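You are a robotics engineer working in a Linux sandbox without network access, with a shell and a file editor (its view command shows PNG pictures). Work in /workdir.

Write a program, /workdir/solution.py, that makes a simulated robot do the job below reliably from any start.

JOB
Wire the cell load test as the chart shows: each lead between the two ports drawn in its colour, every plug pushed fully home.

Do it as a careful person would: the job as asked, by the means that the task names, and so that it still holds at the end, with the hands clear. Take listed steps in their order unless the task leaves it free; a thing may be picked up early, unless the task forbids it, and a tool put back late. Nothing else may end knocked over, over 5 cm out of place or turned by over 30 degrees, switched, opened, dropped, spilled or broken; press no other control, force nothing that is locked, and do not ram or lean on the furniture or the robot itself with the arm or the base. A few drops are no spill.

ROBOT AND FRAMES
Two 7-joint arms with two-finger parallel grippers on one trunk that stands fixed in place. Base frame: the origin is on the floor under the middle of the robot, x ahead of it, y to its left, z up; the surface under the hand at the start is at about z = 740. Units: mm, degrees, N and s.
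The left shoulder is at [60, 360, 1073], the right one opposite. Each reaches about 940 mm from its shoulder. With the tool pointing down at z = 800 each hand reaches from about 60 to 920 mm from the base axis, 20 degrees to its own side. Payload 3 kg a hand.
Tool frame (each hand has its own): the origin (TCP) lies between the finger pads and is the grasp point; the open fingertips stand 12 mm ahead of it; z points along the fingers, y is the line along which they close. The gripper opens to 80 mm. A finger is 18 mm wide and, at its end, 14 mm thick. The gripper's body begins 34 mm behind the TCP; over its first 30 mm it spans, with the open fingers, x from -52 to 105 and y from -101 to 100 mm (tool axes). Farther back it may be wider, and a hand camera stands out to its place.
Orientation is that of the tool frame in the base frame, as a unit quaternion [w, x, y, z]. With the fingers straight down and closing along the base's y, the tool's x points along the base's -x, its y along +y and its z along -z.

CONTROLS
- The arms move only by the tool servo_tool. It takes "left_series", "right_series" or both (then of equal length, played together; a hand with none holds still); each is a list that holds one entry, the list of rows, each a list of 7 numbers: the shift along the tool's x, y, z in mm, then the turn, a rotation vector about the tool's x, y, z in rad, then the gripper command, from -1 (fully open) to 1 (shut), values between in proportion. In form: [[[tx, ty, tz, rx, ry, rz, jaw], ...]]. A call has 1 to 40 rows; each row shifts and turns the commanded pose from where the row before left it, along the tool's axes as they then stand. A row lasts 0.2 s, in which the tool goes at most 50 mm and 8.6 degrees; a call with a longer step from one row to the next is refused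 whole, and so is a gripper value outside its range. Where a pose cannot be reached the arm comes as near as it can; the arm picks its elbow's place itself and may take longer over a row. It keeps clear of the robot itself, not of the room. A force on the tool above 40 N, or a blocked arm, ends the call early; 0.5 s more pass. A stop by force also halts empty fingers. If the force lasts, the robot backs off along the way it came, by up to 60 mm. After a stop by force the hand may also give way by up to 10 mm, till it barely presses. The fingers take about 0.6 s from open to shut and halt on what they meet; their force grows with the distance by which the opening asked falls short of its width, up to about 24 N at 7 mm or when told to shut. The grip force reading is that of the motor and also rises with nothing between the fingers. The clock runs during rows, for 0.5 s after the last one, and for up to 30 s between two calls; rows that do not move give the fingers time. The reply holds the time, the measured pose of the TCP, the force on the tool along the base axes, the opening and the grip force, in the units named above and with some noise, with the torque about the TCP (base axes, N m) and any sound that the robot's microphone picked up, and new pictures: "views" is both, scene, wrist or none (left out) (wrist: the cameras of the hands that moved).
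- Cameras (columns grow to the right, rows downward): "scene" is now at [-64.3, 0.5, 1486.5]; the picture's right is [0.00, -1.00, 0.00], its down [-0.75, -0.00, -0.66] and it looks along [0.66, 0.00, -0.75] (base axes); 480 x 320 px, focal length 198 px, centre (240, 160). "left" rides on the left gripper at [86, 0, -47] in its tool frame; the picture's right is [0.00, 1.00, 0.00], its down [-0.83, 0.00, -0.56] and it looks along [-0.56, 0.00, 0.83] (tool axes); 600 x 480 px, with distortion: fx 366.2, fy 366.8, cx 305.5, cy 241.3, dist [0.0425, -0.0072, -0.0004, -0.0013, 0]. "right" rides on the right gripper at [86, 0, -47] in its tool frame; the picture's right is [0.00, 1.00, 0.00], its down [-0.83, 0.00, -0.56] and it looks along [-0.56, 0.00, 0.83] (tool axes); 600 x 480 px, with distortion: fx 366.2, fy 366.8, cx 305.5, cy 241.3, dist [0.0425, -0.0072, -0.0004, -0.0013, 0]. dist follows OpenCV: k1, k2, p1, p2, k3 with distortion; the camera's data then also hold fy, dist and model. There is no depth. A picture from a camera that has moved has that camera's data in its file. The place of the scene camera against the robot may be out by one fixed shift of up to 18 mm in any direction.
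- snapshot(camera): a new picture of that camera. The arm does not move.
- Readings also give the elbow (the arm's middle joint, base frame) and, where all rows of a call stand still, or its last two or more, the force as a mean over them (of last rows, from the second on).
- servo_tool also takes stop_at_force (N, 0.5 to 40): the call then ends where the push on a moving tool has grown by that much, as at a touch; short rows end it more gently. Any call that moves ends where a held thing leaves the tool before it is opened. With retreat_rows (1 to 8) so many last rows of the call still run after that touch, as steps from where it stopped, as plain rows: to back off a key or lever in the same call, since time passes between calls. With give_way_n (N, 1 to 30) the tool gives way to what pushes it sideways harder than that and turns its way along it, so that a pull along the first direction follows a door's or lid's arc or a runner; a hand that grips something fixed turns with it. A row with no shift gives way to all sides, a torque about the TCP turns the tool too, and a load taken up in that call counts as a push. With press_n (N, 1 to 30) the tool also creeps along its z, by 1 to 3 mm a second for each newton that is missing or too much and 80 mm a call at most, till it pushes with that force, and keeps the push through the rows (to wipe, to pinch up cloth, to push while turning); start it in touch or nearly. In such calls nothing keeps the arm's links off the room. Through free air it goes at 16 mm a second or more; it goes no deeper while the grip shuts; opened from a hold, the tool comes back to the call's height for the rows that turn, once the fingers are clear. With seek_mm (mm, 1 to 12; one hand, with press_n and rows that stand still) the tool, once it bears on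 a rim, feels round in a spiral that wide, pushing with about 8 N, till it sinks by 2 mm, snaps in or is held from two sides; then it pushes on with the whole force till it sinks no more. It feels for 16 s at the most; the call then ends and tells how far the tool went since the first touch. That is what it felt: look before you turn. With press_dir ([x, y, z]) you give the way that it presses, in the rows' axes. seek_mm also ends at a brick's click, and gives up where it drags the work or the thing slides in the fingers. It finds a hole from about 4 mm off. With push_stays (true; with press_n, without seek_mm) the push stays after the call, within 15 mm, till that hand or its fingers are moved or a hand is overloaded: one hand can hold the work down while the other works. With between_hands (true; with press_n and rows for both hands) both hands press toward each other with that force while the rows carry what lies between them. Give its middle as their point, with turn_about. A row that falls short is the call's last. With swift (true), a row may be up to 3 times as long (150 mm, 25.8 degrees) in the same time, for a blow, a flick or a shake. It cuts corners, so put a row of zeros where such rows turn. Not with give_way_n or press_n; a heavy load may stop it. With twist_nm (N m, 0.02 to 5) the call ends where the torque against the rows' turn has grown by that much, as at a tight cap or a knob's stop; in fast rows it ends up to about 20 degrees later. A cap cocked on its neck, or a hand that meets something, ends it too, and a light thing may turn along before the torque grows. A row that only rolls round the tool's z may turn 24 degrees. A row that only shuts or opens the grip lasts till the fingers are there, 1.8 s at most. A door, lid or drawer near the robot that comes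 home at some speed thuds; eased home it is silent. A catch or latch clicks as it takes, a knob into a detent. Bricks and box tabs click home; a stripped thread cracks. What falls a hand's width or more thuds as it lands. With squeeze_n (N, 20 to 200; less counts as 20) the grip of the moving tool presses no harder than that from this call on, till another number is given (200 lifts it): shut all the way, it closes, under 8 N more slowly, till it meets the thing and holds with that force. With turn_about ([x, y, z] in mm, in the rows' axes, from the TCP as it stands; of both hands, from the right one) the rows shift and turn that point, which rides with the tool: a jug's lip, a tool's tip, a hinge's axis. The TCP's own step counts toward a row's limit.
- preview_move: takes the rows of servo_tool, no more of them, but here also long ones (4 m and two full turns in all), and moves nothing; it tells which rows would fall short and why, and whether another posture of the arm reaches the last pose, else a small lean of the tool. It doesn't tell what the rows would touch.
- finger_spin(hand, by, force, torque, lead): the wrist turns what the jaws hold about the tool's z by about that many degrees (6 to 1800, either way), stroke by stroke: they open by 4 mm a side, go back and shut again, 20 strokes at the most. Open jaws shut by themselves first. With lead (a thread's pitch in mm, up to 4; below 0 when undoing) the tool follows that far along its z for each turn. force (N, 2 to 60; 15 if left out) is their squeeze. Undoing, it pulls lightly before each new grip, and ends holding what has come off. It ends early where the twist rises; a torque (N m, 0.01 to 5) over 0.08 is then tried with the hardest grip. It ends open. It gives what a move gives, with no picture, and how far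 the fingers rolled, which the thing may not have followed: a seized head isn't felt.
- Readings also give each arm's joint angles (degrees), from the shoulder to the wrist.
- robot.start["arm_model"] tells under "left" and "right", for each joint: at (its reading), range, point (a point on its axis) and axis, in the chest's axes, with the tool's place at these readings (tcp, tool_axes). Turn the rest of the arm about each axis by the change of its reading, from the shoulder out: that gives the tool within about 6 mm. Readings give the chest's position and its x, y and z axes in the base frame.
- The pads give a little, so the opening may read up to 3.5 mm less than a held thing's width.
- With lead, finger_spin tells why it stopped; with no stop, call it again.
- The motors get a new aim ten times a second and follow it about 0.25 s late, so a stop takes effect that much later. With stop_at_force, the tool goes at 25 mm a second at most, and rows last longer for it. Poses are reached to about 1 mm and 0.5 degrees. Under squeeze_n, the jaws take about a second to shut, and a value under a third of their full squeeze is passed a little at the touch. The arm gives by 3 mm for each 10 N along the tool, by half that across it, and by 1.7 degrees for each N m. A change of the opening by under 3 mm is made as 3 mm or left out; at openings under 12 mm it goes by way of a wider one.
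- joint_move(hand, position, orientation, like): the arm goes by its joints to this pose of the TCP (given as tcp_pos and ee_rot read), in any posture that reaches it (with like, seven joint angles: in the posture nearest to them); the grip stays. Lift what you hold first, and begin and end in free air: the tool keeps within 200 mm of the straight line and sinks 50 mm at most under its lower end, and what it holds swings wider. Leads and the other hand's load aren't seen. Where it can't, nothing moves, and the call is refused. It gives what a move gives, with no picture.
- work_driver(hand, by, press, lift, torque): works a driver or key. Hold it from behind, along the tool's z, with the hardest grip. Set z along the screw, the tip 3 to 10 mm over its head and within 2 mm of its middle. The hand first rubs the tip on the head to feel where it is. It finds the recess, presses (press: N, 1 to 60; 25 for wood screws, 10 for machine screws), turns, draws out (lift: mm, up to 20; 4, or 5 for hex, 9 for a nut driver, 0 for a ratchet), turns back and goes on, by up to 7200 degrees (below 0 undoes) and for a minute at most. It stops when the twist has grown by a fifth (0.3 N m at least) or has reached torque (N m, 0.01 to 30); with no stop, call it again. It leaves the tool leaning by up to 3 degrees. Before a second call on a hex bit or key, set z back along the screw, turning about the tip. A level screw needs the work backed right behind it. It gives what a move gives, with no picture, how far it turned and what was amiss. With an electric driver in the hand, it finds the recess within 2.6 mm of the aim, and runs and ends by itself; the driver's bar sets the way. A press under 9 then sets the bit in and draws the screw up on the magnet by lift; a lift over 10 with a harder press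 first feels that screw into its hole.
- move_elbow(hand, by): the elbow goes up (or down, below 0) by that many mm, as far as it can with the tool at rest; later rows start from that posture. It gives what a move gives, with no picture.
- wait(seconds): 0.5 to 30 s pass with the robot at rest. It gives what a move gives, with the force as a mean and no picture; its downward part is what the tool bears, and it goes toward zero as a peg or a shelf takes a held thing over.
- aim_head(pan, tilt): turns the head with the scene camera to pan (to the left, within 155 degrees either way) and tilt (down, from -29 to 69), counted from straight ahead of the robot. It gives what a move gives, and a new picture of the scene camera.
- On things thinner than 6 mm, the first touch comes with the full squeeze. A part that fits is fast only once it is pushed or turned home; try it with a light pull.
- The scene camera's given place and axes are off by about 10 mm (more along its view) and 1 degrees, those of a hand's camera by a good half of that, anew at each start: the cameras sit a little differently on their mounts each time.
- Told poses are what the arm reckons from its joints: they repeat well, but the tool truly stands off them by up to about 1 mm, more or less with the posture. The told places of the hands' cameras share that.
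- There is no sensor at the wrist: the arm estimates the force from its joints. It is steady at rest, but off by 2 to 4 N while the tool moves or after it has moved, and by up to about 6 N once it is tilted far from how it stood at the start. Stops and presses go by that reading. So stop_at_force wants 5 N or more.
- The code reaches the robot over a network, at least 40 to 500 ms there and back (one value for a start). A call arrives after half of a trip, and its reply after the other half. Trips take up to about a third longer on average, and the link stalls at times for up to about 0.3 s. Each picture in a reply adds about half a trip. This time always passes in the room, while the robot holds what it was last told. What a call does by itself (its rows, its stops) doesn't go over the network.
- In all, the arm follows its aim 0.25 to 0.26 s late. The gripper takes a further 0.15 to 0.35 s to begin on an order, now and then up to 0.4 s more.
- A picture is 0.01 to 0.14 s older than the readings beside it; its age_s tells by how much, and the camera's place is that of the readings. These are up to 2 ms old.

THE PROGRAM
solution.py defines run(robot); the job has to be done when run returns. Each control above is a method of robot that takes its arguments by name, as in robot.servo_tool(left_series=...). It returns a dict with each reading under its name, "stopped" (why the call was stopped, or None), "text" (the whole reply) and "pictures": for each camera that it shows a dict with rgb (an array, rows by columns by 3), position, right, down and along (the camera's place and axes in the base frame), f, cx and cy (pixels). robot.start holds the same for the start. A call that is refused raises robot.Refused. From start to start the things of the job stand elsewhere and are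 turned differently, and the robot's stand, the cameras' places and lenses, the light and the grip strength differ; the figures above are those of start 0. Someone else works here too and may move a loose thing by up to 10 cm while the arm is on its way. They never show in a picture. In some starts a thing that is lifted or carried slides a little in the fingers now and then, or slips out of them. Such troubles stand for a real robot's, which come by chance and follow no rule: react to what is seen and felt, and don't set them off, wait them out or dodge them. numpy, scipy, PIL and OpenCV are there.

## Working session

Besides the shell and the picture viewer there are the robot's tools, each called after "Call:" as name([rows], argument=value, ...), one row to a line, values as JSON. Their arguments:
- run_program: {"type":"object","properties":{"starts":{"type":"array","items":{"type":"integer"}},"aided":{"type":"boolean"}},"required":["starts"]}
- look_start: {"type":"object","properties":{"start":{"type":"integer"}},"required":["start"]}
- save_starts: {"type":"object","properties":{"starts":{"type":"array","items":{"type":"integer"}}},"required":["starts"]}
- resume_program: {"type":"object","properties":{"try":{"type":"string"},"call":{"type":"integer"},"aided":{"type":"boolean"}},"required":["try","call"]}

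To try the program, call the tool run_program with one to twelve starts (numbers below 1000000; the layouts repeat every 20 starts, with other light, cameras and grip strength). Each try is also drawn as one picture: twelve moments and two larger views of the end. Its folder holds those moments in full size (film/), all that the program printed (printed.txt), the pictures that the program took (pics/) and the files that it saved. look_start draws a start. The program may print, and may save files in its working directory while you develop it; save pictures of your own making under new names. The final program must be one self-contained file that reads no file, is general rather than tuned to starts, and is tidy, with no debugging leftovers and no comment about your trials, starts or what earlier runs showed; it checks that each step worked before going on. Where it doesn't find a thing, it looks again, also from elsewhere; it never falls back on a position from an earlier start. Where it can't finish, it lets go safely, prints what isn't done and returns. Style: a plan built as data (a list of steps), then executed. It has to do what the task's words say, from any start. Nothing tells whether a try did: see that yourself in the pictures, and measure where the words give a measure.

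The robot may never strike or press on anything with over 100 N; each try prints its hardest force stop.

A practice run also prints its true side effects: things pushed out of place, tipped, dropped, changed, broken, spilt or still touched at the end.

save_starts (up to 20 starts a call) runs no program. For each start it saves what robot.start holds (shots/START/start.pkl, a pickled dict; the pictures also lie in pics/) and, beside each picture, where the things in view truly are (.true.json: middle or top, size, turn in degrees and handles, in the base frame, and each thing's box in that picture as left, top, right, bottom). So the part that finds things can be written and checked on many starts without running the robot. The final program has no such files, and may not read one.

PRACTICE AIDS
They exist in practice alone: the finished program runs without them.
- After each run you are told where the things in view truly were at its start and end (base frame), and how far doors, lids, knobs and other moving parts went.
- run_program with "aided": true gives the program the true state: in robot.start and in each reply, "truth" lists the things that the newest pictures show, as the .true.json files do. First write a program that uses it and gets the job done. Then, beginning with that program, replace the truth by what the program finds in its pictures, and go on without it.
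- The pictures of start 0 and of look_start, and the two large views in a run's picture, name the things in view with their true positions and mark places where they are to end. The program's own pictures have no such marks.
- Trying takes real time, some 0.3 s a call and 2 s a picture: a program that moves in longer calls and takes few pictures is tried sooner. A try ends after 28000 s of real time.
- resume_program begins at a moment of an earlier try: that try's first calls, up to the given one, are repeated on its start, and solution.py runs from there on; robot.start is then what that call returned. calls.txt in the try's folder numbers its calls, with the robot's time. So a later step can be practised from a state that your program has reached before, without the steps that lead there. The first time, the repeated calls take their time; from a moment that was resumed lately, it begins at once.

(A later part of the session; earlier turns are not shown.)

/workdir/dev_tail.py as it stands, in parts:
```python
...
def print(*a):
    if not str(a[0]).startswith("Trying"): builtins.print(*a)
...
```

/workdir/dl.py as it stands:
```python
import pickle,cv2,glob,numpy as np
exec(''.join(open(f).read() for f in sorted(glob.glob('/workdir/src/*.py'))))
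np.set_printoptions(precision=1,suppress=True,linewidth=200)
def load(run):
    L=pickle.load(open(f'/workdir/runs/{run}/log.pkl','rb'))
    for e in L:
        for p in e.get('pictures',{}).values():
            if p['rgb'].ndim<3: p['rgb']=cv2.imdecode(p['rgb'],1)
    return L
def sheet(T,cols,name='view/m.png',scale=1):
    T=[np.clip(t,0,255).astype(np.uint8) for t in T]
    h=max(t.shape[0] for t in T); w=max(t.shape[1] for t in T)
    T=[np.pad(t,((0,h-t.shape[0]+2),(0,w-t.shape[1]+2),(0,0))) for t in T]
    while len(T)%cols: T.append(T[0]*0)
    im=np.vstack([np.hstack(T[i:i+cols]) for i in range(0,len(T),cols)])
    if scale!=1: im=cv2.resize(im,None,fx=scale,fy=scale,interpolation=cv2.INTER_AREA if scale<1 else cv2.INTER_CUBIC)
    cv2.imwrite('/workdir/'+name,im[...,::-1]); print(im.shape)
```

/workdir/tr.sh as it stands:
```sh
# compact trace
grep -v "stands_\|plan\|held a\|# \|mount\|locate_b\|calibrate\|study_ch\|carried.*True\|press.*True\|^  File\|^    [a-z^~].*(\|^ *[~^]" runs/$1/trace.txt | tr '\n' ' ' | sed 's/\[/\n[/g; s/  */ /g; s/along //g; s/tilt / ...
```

View /workdir/runs/019_start38/film.png

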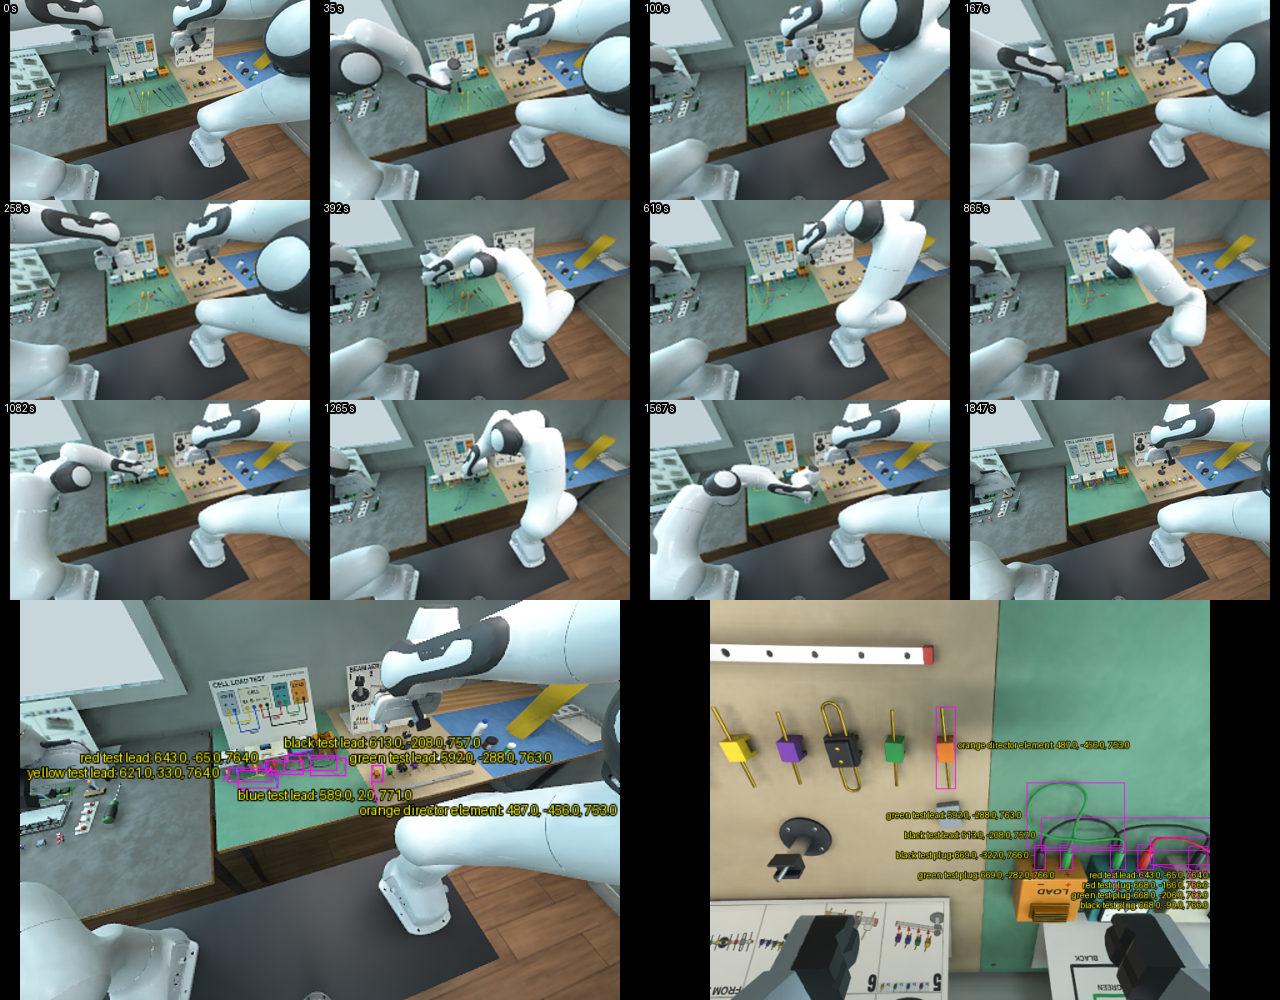

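```bash
cd /workdir && cat vt.py && python3 vt.py 019_start38 40 275
```

```text
import sys
from dl import *
def tables(run):
    L=load(run); last=[]; out=[]
    for e in L:
        if e['tag']=='survey' and e.get('pictures'): last.append(e)
        if e['tag']=='table': out.append((e,last)); last=[]
    return out
def top(e,pics,draw=True):
    bench=Bench(*e['bench'])
    O,A=np.meshgrid(np.arange(-25,350.),np.arange(350,-370,-1.),indexing='ij'); grid=bench.place(O,A,TABLE_Z+4)
    im=np.zeros(grid.shape,np.uint8)
    for q in pics[:2]:
        h=list(q['pictures'])[0]; v=View(q['pictures'][h],e['mount'][h])
        m=v.shows(grid)&((A>0) if h=='left' else (A<=0)); im[m]=v.sample(grid)[m]
    px=lambda p:(int(round(350-bench.left(p))),int(round(bench.out(p)+25)))
    if draw:
        for c,ce,y,s in e['plugs']:
            if ce[2]<760: p=Plug(c,ce,y); cv2.line(im,px(p.point(0)),px(p.point(36)),(255,0,255),1); cv2.putText(im,f'{s:.2f}'[1:],px(p.point(0,-12)),0,.5,(255,255,255),1)
    cv2.putText(im,str(e['n']),(5,360),0,1,(255,255,255),2)
    return im
if __name__=='__main__':
    T=tables(sys.argv[1]); a,b=int(sys.argv[2]),int(sys.argv[3]); st=int(sys.argv[4]) if len(sys.argv)>4 else 1
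    sel=T[a:b:st]; print(len(T)); sheet([top(*t) for t in sel],3 if len(sel)>4 else 2,scale=.7 if len(sel)>4 else 1)
35Traceback (most recent call last):
  File "/workdir/vt.py", line 24, in <module>
    sel=T[a:b:st]; print(len(T)); sheet([top(*t) for t in sel],3 if len(sel)>4 else 2,scale=.7 if len(sel)>4 else 1)
                                  ~~~~~^^^^^^^^^^^^^^^^^^^^^^^^^^^^^^^^^^^^^^^^^^^^^^^^^^^^^^^^^^^^^^^^^^^^^^^^^^^^^
  File "/workdir/dl.py", line 12, in sheet
    h=max(t.shape[0] for t in T); w=max(t.shape[1] for t in T)
ValueError: max() iterable argument is empty
```

View /workdir/view/m.png

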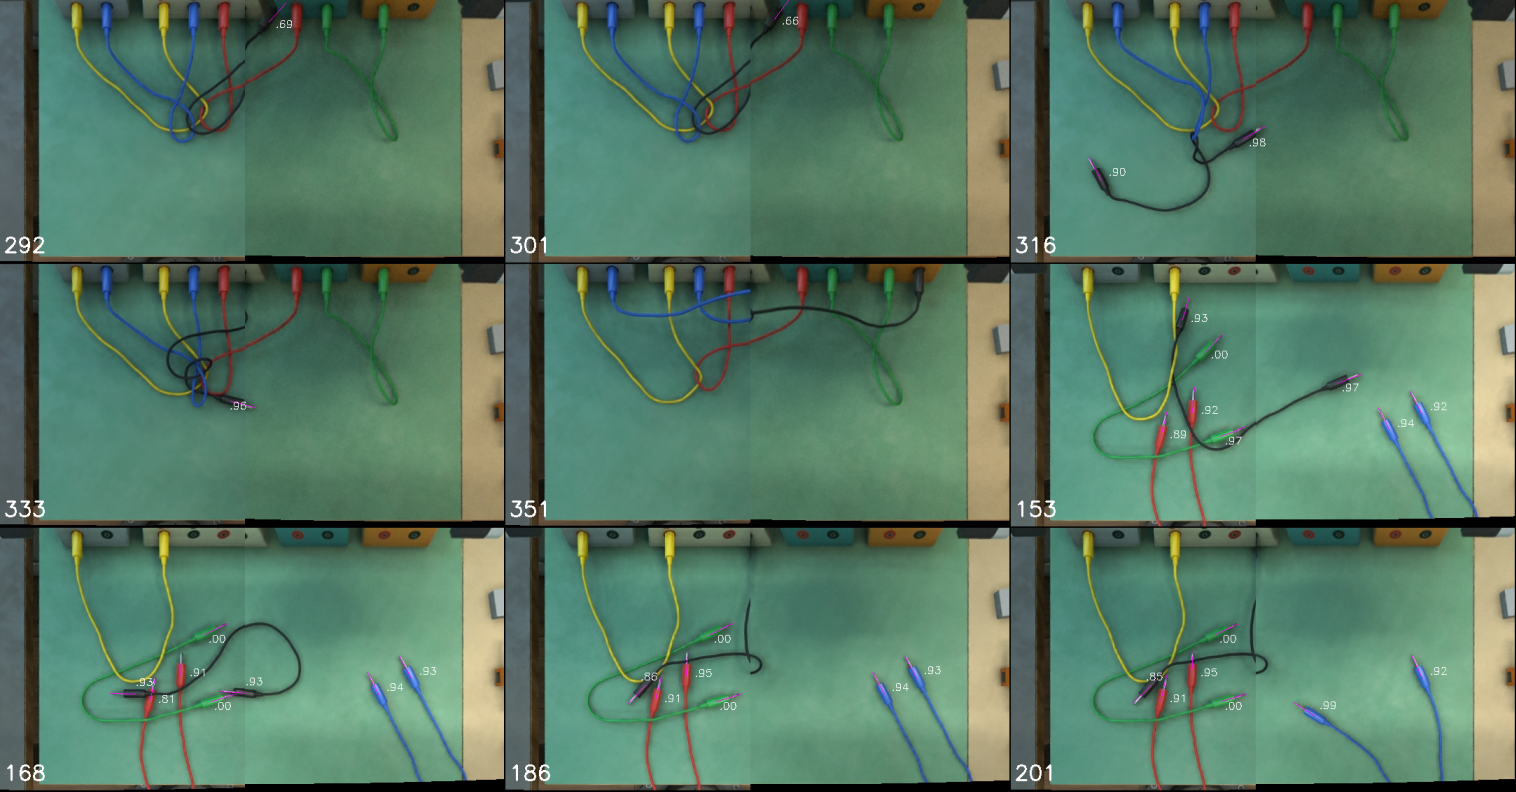

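```bash
cd /workdir && python3 vt.py 019_start38 0 12 && cp view/m.png view/m1.png && python3 vt.py 019_start38 12 21
```

```text
35
(1056, 1516, 3)
35
(792, 1516, 3)
```

View /workdir/view/m1.png

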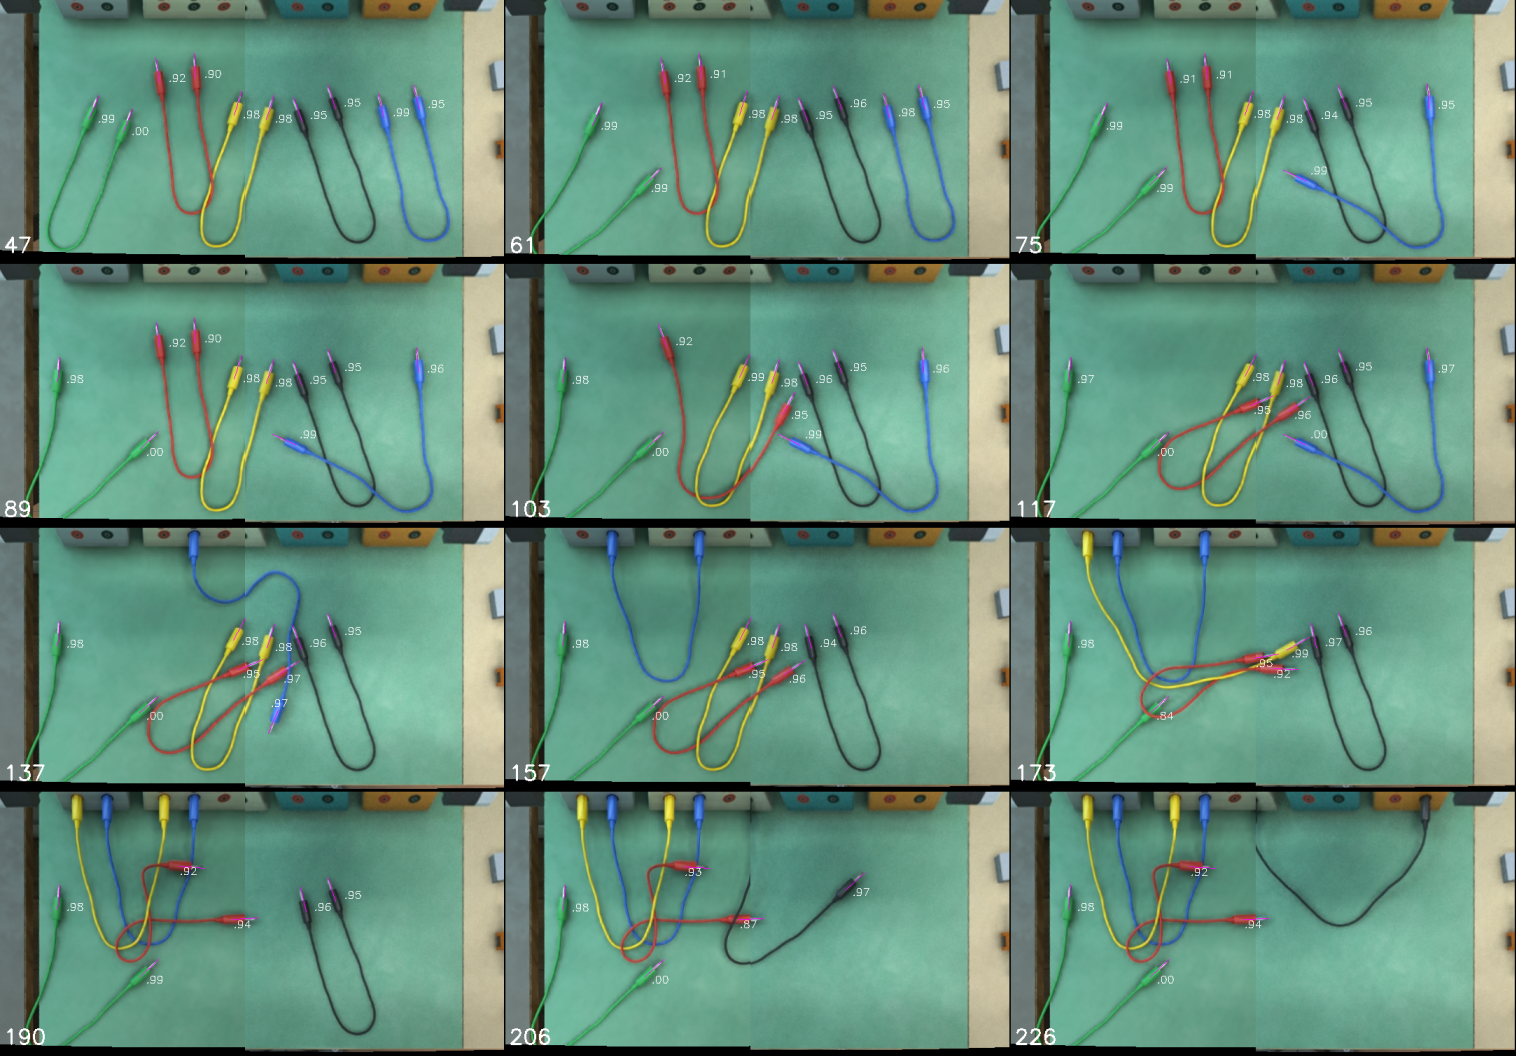

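View /workdir/view/m.png

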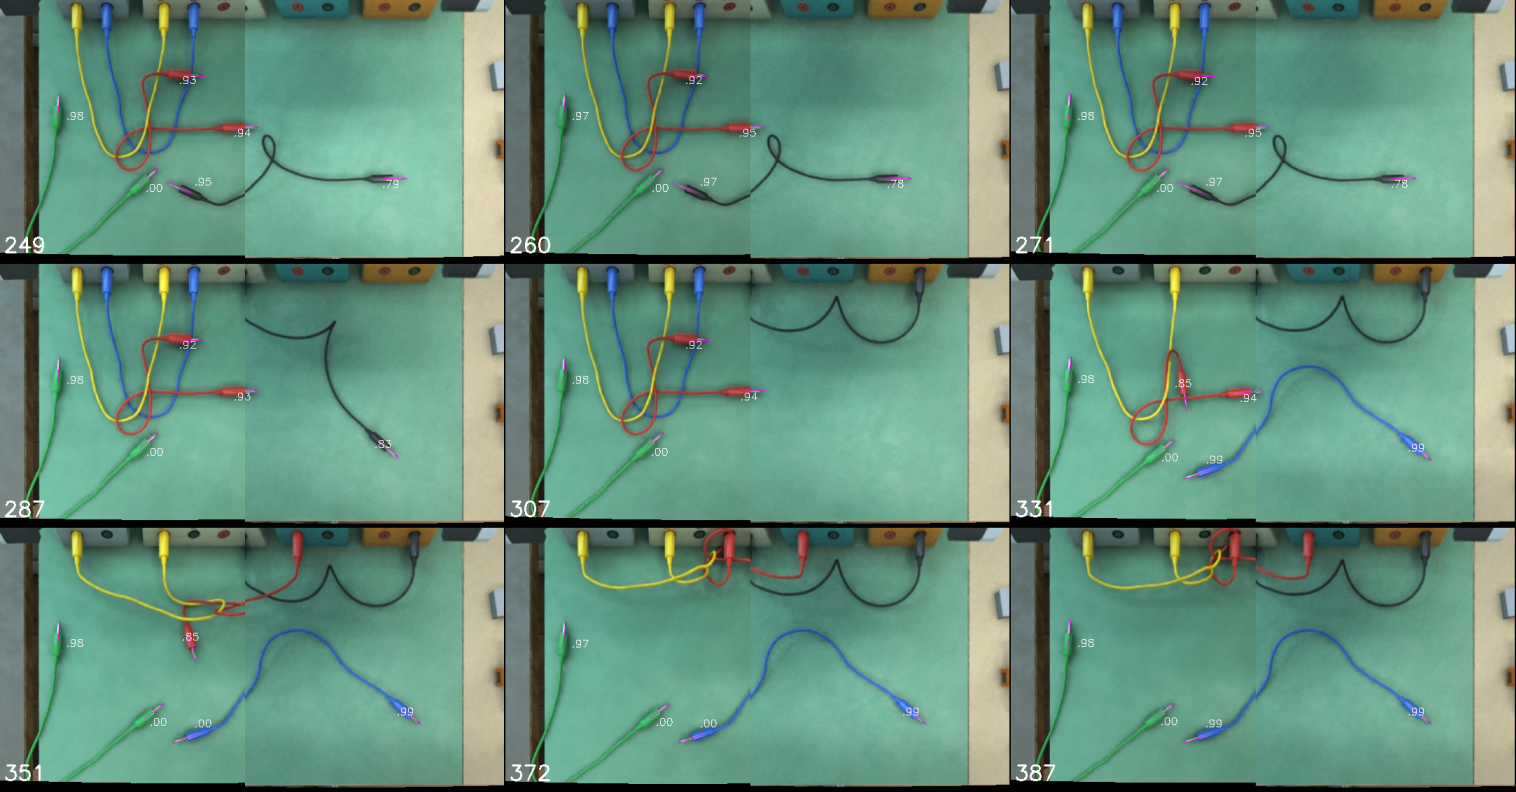

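```bash
cd /workdir && grep -n "" runs/019_start28/trace.txt | sed -n '/\[111 /,/\[141 /p' | cut -c1-170; grep -h "#" runs/019_start28/trace.txt | grep -i "pop"; for r in 25 26 27 29 31 32 35 37; do echo $r $(grep stands_ runs/019_start$r/trace.txt | tail -10 | awk '{print $3}'); done; cat dl.py
```

```text
31:[111 t=263] plug_in green(105,-148,-19) 8
32:    grasp r along -2.0 tilt 0.0  clutter 0.0  w10.8 
33:    carried (43,-195,-0) True
34:     # 121 press it sank and bears again, or is held from | snap
35:    press 24.0 True out 15.6
36:   plan [] sh-red4 pl-yel0 pl-yel2 sh-blu3 pl-bla5 pl-bla9 pl-red6 pl-red4 pl-blu3 sh-blu1 pl-blu1
37:[127 t=311] shift red(151,131,14) 4
38:    grasp l along -2.0 tilt 0.0  clutter 0.0  w10.8 
39:    carried red(230,108,-12) True
40:   plan [] pl-yel0 pl-yel2 sh-blu3 pl-bla5 pl-bla9 pl-red6 pl-red4 pl-blu3 sh-blu1 pl-blu1
41:[141 t=347] plug_in yellow(68,21,4) 0
25 1.5 0.5 0.5 0.0 -0.25 0.0 -0.25 -0.25 1.0 -0.5
26 0.75 0.5 1.5 1.25 0.5 1.0 1.0 1.0 0.5 1.0
27 0.5 0.25 0.5 0.5 -0.25 -0.5 0.25 0.25 0.0 -0.25
29 0.0 -0.25 0.25 0.5 0.0 1.5 0.0 0.25 0.0 -0.5
31 0.0 -0.25 0.5 0.25 0.75 0.0 0.5 1.0 1.0 1.5
32 0.0 -0.5 0.5 0.0 0.25 0.5 0.25 0.5 0.5 1.0
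35 0.5 0.0 0.25 0.25 -0.25 0.25 0.0 0.5 -0.25 -0.75
37 0.5 0.0 0.25 0.25 0.0 0.5 0.25 0.75 0.25 0.0
import pickle,cv2,glob,numpy as np
exec(''.join(open(f).read() for f in sorted(glob.glob('/workdir/src/*.py'))))
np.set_printoptions(precision=1,suppress=True,linewidth=200)
def load(run):
    L=pickle.load(open(f'/workdir/runs/{run}/log.pkl','rb'))
    for e in L:
        for p in e.get('pictures',{}).values():
            if p['rgb'].ndim<3: p['rgb']=cv2.imdecode(p['rgb'],1)
    return L
def sheet(T,cols,name='view/m.png',scale=1):
    T=[np.clip(t,0,255).astype(np.uint8) for t in T]
    h=max(t.shape[0] for t in T); w=max(t.shape[1] for t in T)
    T=[np.pad(t,((0,h-t.shape[0]+2),(0,w-t.shape[1]+2),(0,0))) for t in T]
    while len(T)%cols: T.append(T[0]*0)
    im=np.vstack([np.hstack(T[i:i+cols]) for i in range(0,len(T),cols)])
    if scale!=1: im=cv2.resize(im,None,fx=scale,fy=scale,interpolation=cv2.INTER_AREA if scale<1 else cv2.INTER_CUBIC)
    cv2.imwrite('/workdir/'+name,im[...,::-1]); print(im.shape)
```

```bash
cd /workdir && cat > t20.py <<'E'
from dl import *
import sys
for run in sys.argv[1:]:
    L=pickle.load(open(f'/workdir/runs/{run}/log.pkl','rb'))
    seq={}
    for e in L:
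        for t in e.get('truth') or []:
            if 'test plug' in t['name'] and abs(t['centre'][2]-766)<1.5 and e['tag'] in('survey','inspect'):
                seq.setdefault((t['name'][:3],round(t['centre'][1]/2)*2),[]).append(round(t['centre'][0]%50,2))
    print(run,{k:sorted(set(v)) for k,v in seq.items()})
print([t for t in L[-40]['truth'] if 'plug' in t['name']][:1] if L[-40].get('truth') else '')
E
python3 t20.py 015_start13 015_start16 015_start0 015_start1 016_start5
```

```text
015_start13 {('yel', 196): [18.0], ('yel', 80): [18.0], ('bla', -40): [18.0], ('bla', -272): [19.0], ('red', -116): [19.0], ('red', 0): [18.0], ('blu', 40): [18.0], ('blu', 156): [18.0], ('gre', -232): [19.0], ('gre', -156): [19.0]}
015_start16 {('yel', 246): [18.0], ('yel', 130): [18.0], ('bla', 10): [18.0], ('gre', -182): [19.0], ('gre', -106): [18.0], ('red', -66): [18.0], ('red', 50): [18.0], ('bla', -222): [19.0], ('blu', 90): [18.0], ('blu', 206): [18.0]}
015_start0 {('yel', 246): [18.0], ('yel', 130): [18.0], ('red', -66): [18.0], ('red', 50): [18.0], ('blu', 90): [18.0], ('blu', 206): [18.0], ('bla', 10): [18.0], ('bla', -222): [18.0], ('gre', -182): [18.0], ('gre', -106): [18.0]}
015_start1 {('bla', -90): [19.0], ('bla', -322): [19.0], ('red', -166): [19.0], ('red', -50): [18.0], ('gre', -282): [19.0], ('gre', -206): [19.0], ('yel', 30): [18.0], ('yel', 146): [18.0], ('blu', 106): [18.0], ('blu', -10): [18.0]}
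016_start5 {('yel', 196): [18.0], ('yel', 80): [18.0], ('blu', 40): [18.0], ('red', 0): [18.0], ('blu', 156): [18.0], ('red', -116): [18.0], ('gre', -232): [18.0], ('gre', -156): [18.0], ('bla', -40): [18.0], ('bla', -272): [17.0]}
[{'name': 'yellow test plug', 'centre': [668.0, 196.0, 766.0], 'size': [12.0, 12.0, 49.0], 'yaw': -90.0, 'tilt': 90, 'foot_top_z': [760.0, 772.0]}]
```

```bash
cd /workdir && grep -h -B3 "press" runs/019_start*/trace.txt | grep "grasp\|press\|#" | sed 's/tilt.*//; s/  */ /g; s/# [0-9]* //' | tr '\n' ' ' | sed 's/grasp/\n/g' | grep "press 24.0 True" | grep "along -2.0" | grep -o "True out [0-9.]*" | awk '{print $3}' | sort -n | tr '\n' ' '; echo; grep -h "#" runs/019_start*/trace.txt | sed 's/ *# [0-9]* //' | sort | uniq -c | sort -rn | head -30; python3 - <<'E'
from dl import *
L=load('019_start28')
I=[e for e in L if e['tag']=='inspect' and e.get('pictures')]
T=[list(e['pictures'].values())[0]['rgb'][::-1,::-1][120:360,100:500] for e in I[-5:]]
L=load('019_start38')
I=[e for e in L if e['tag']=='inspect' and e.get('pictures')]
T+=[list(e['pictures'].values())[0]['rgb'][::-1,::-1][120:360,100:500] for e in I[-3:-2]]
sheet(T,3)
E
```

```text
11.1 12.2 13.4 13.8 14.5 14.5 14.6 14.9 15.0 15.0 15.1 15.1 15.1 15.2 15.3 15.3 15.4 15.4 15.5 15.5 15.5 15.5 15.5 15.6 15.6 15.6 15.6 15.6 15.7 15.7 15.7 15.7 15.7 15.7 15.8 15.8 15.8 15.8 15.9 15.9 15.9 15.9 16.1 16.1 16.1 16.2 16.2 16.3 16.4 16.4 16.4 16.5 16.5 16.5 16.6 16.6 16.7 16.7 16.7 16.7 16.8 16.8 17.0 17.1 17.1 17.2 17.2 17.2 17.3 17.3 17.3 17.4 17.4 17.4 17.6 18.6 
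    116 plug_in the force on the tool changed by as much | None
     79 press it sank and bears again, or is held from | snap
     52 let_go the force on the tool changed by as much | None
     46 press it sank and bears again, or is held from | None
     40 press  | snap
     20 do  | pop
     11 lay_down the force on the tool changed by as much | None
      6 reach_down the force on the tool changed by as much | None
      3 carry the force on the tool changed by as much | None
      1 carry  | thud
(484, 1206, 3)
```

View /workdir/view/m.png

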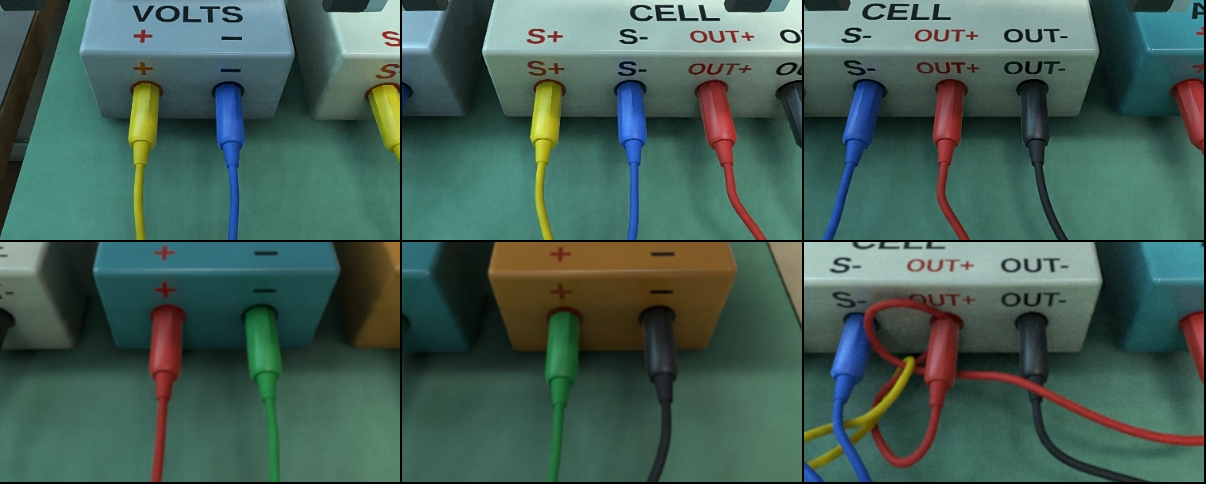

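```bash
cd /workdir && cat > t21.py <<'E'
import pickle,glob,sys,numpy as np
np.set_printoptions(precision=0,suppress=True,linewidth=200)
for run in sorted(glob.glob('runs/'+sys.argv[1]+'*')):
    L=[e for e in pickle.load(open(run+'/log.pkl','rb')) if e['tag']!='table']
    out=[]
    for i,e in enumerate(L):
        if e['tag']==sys.argv[2] and e.get('stopped'):
            h=max(('left','right'),key=lambda h:np.linalg.norm(np.array(e[h+'_tcp_pos'])-L[i-1][h+'_tcp_pos']))
            out.append(f"{e['n']}{h[0]} z{e[h+'_tcp_pos'][2]-740:.0f} F{np.array(e[h+'_contact_force'])}".replace('.','').replace('  ',' '))
    print(run[-2:],' | '.join(out))
E
python3 t21.py 019 let_go; grep -B8 thud runs/019*/trace.txt | cut -c1-140
```

```text
25 242r z44 F[-3 1 3] | 262r z47 F[-1 0 -1] | 282r z47 F[-1 1 -0] | 349r z44 F[-1 2 -0] | 408r z44 F[-3 1 1]
26 106r z34 F[-1 2 -2] | 107r z33 F[-6 1 2] | 109r z34 F[-2 1 -1] | 237r z44 F[-1 1 1] | 406r z42 F[-1 1 0] | 442r z49 F[-2 2 2]
27 123l z40 F[-1 1 -0] | 124l z37 F[-2 -1 1] | 159r z53 F[-7 1 6] | 306r z63 F[-8 -3 8]
28 90r z43 F[-0 1 -0] | 91r z41 F[-2 -4 2] | 227r z46 F[-4 -2 4] | 324l z46 F[-0 0 1] | 351l z61 F[-3 2 7]
29 118r z48 F[-1 1 3] | 212r z42 F[-2 1 2] | 232r z44 F[-1 0 3]
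31 182r z49 F[-5 1 2] | 332r z40 F[-1 2 -0] | 333r z38 F[-3 -2 2] | 353r z46 F[-4 2 -0] | 373r z49 F[-6 1 1] | 522l z64 F[-0 0 5]
32 237l z36 F[-1 0 0] | 257r z47 F[ 0 -1 1] | 258r z54 F[-7 -4 4] | 384r z44 F[-1 -2 2]
35 219l z37 F[-2 2 -2] | 220l z29 F[ 0 -1 -1]
37 88r z47 F[-2 1 0] | 156r z45 F[-1 0 1]
38 130r z40 F[-6 -1 1] | 150r z37 F[-6 -1 2] | 219r z40 F[-2 -0 0] | 300r z39 F[-5 -0 2] | 344r z36 F[-2 -2 1] | 345r z43 F[ 0 -1 3] | 365l z39 F[-1 0 -0] | 380r z44 F[-4 -1 -1] | 407r z40 F[-3 -1 -2] | 422r z42 F[-2 -0 1] | 442r z44 F[-4 -0 -2] | 457r z40 F[-1 -1 -2] | 458r z40 F[-6 -2 2] | 460r z44 F[-4 -0 -0] | 590r z42 F[-3 -3 1]
runs/019_start31/trace.txt-    press 24.0 False out 22.1
runs/019_start31/trace.txt-     # 330 press  | snap
runs/019_start31/trace.txt-    press 30.0 True out 14.6
runs/019_start31/trace.txt-     # 332 let_go the force on the tool changed by as much | None
runs/019_start31/trace.txt-     # 333 let_go the force on the tool changed by as much | None
runs/019_start31/trace.txt-   plan [('black', 'red'), ('yellow', 'red')] pl-gre8 pl-bla5 pl-bla9 sh-red6 pl-red6 sh-red4 pl-red4 pl-blu3 pl-
runs/019_start31/trace.txt-[339 t=1096] plug_in green(208,-38,135) 8
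runs/019_start31/trace.txt-    grasp r along -2.0 tilt 0.0  clutter 0.0  w11.1 back11
runs/019_start31/trace.txt:     # 347 carry  | thud
```

```bash
cd /workdir && for r in 25 26 32; do echo; echo == $r; sh tr.sh 019_start$r 200 | sed 's/press 24 False out [0-9.]*//; s/ t=[0-9]*//; s/ -2 0 c0 / /; s/w1[01][.0-9]*//'; done; python3 vt.py 019_start26 0 12 && cp view/m.png view/m1.png && python3 vt.py 019_start26 12 24
```

```text
== 25

[43] wire 
[47] shift green(95,165,4) 8 l  
[61] shift green(102,215,1) 7 l  
[75] plug_in yellow(158,4,24) 0 l -2 0 c0.1  back6 
[92] plug_in blue(112,-207,-7) 3 r  
[108] plug_in blue(114,-242,-73) 1 r -2 6 c0  
[124] tow black(102,-104,-69) TROUBLE something is in the way of the fingers 
[135] shift black(103,-104,-69) 9 TROUBLE something is in the way of the fingers 
[146] shift black(103,-103,-72) 9 TROUBLE no room for the fingers at the black plug 
[153] tow yellow(15,234,-0) 
[168] plug_in yellow(239,-115,-60) 2 r  
[184] shift yellow(220,189,161) 0 r  
[198] plug_in yellow(98,261,65) 0 l -10 6 c0   
[215] shift black(91,-82,-63) 5 r -52 0 c0.8 w2.8 
[229] plug_in red(89,3,-23) 6 r -2 0 c0.1   
[249] plug_in red(62,34,17) 4 r -2 0 c0.1   
[269] plug_in green(141,272,15) 8 r   
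[289] plug_in green(207,17,123) 7 r  
[305] shift black(172,138,5) 5 l 11 0 c0.3  
[319] plug_in black(168,177,40) 5 l  
[335] plug_in black(141,18,43) 9 r -2 0 c0.1  back15  
[356] unlink 5 9 
[379] plug_in black(239,105,-15) 5 l  
[395] plug_in black(275,-168,-115) 9 r   real 863 

== 26

[43] wire 
[47] shift black(169,-140,-28) 9 r  
[61] plug_in green(84,161,8) 8 r  
[77] shift black(142,-95,-36) 5 r -42 0 c0 w1.7 back54 
[92] plug_in green(97,122,78) 7 r 3 12 c0  back64  
[116] plug_in yellow(102,3,-15) 0 r  
[132] plug_in yellow(110,-44,-68) 2 r  
[148] shift red(68,71,-31) 6 r -42 0 c1.2 w2.9 
[162] plug_in blue(107,-217,12) 3 r  
[178] shift blue(88,-232,-70) 1 r -2 12 c0  
[192] plug_in blue(188,-14,-31) 1 r  
[208] plug_in black(250,-117,-68) 5 r  
[224] plug_in black(238,-181,-108) 9 r   
[244] shift red(161,21,-36) 6 r -42 0 c0.6 w2.9 
[258] unlink 5 9 
[281] plug_in red(190,-23,-36) 4 TROUBLE something is in the way of the fingers 
[292] plug_in black(239,222,114) 5 r  
[308] shift black(202,-92,-139) 9 l  
[322] plug_in black(116,-12,-28) 9 r  
[338] plug_in red(193,-22,-37) 4 r -2 0 c1.1  back63 
[355] unlink 3 1 
[379] shift red(153,29,-151) 6 l  
[393] plug_in red(173,-17,-107) 6 r   
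[413] plug_in blue(231,-96,-104) 3 r  
[429] plug_in blue(230,169,110) 1 r   real 880 

== 32

[43] wire 
[47] shift yellow(135,-23,-6) 2 r  
[61] shift blue(149,-199,-30) 3 r -2 0 c0.1  
[75] shift green(173,97,-6) 8 r  
[89] shift green(167,148,-6) 7 l  
[103] shift red(66,112,-4) 4 r -2 0 c0.1  
[117] shift red(65,62,-20) 6 r -2 0 c0.1  
[131] plug_in blue(179,-245,-23) 3 r -2 0 c0.1  
[147] plug_in blue(236,17,153) 1 TROUBLE something is in the way of the fingers 
[158] plug_in blue(238,18,157) 1 r -2 0 c0.8   
[178] plug_in black(116,-73,-8) 5 r  
[194] plug_in black(123,-136,-19) 9 r  
[210] shift green(117,234,29) 7 l  
[224] plug_in yellow(129,28,-3) 0 l   
[244] plug_in yellow(148,-96,-74) 2 r -2 0 c0.1   
[264] unlink 5 9 
[287] tow green(122,105,-46) r -2 0 c0.3  back9 
[303] plug_in red(137,-26,107) 6 r   
[320] plug_in red(173,10,123) 4 r  
[336] plug_in green(207,102,83) 7 r -2 0 c0.1   
[356] shift green(241,-224,-90) 8 r 11 0 c0  back63 
[371] plug_in black(258,62,70) 5 r   
[391] plug_in black(189,-191,-114) 9 r -2 0 c0.1  
[407] plug_in green(140,-273,-60) 8 r  real 847 
25
(1056, 1516, 3)
25
(1056, 1516, 3)
```

View /workdir/view/m1.png

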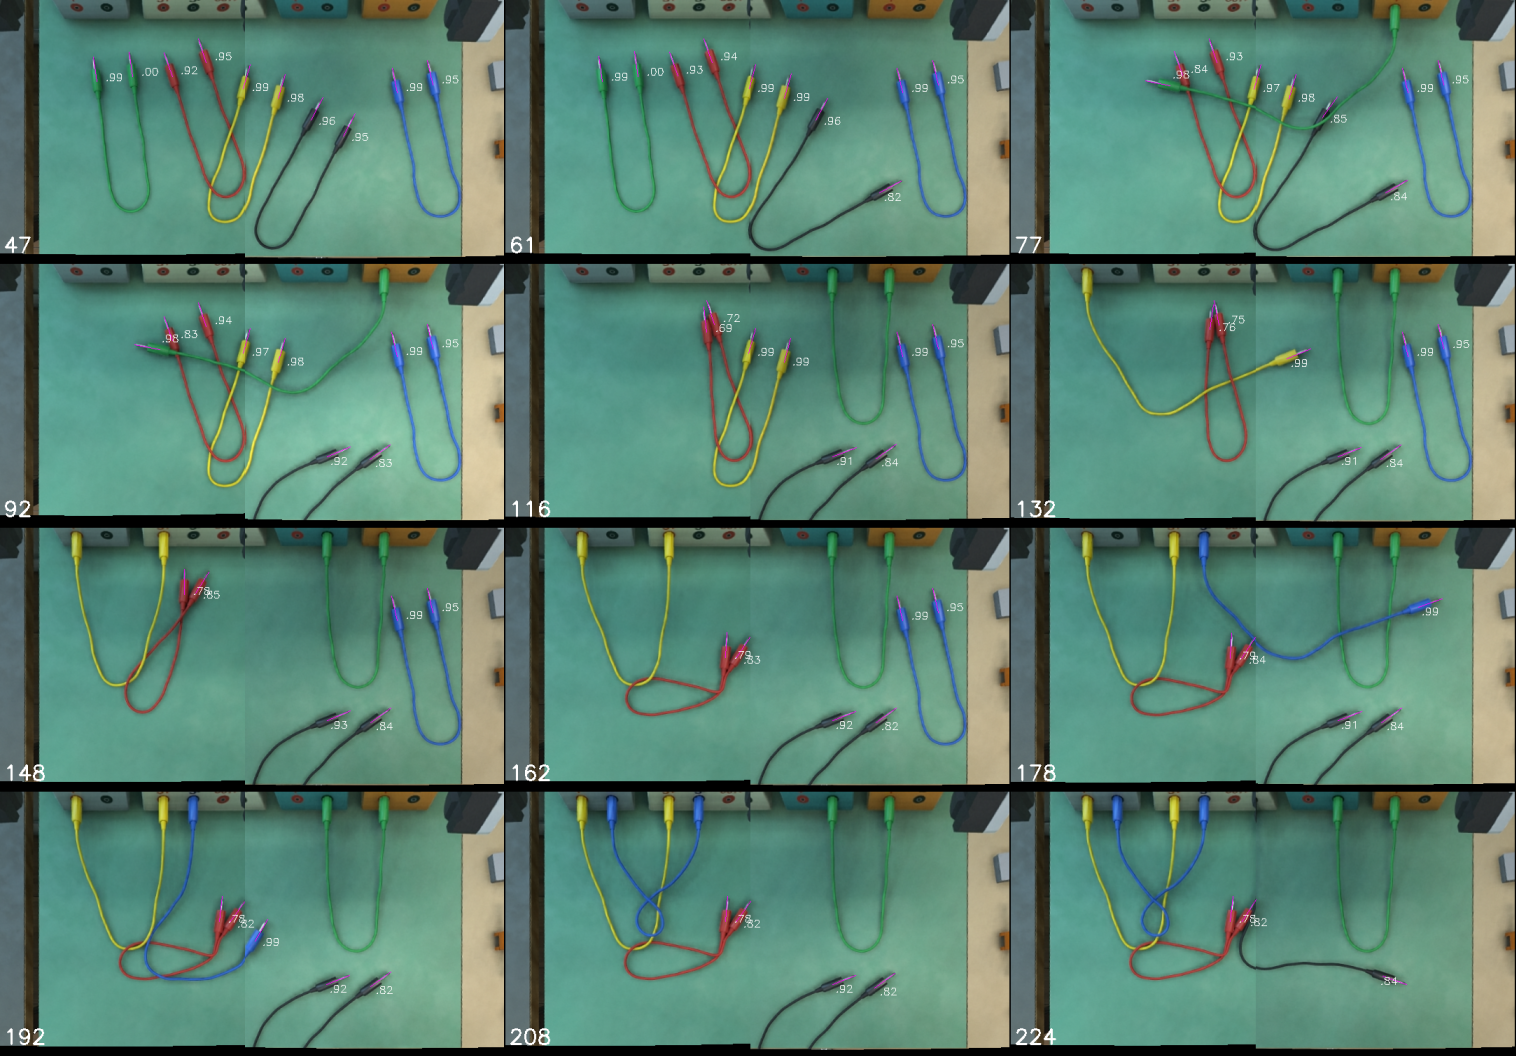

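View /workdir/view/m.png

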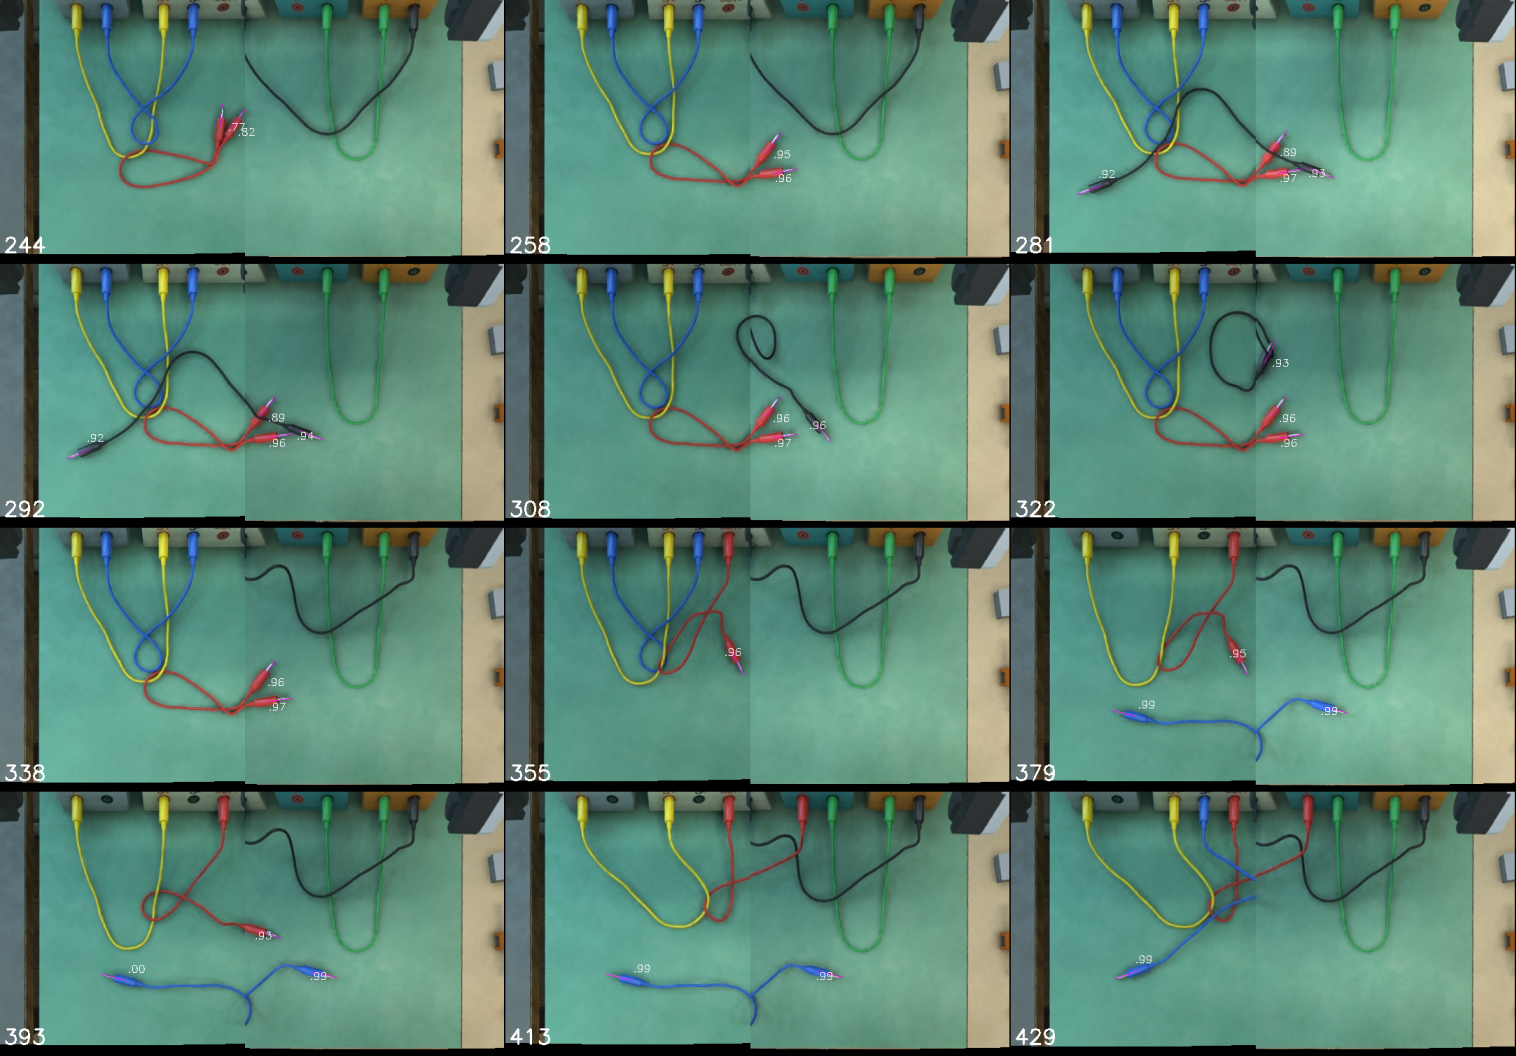

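```bash
cd /workdir && python3 vt.py 019_start25 0 12 && cp view/m.png view/m1.png && python3 vt.py 019_start31 0 24 2
```

```text
24
(1056, 1516, 3)
34
(1056, 1516, 3)
```

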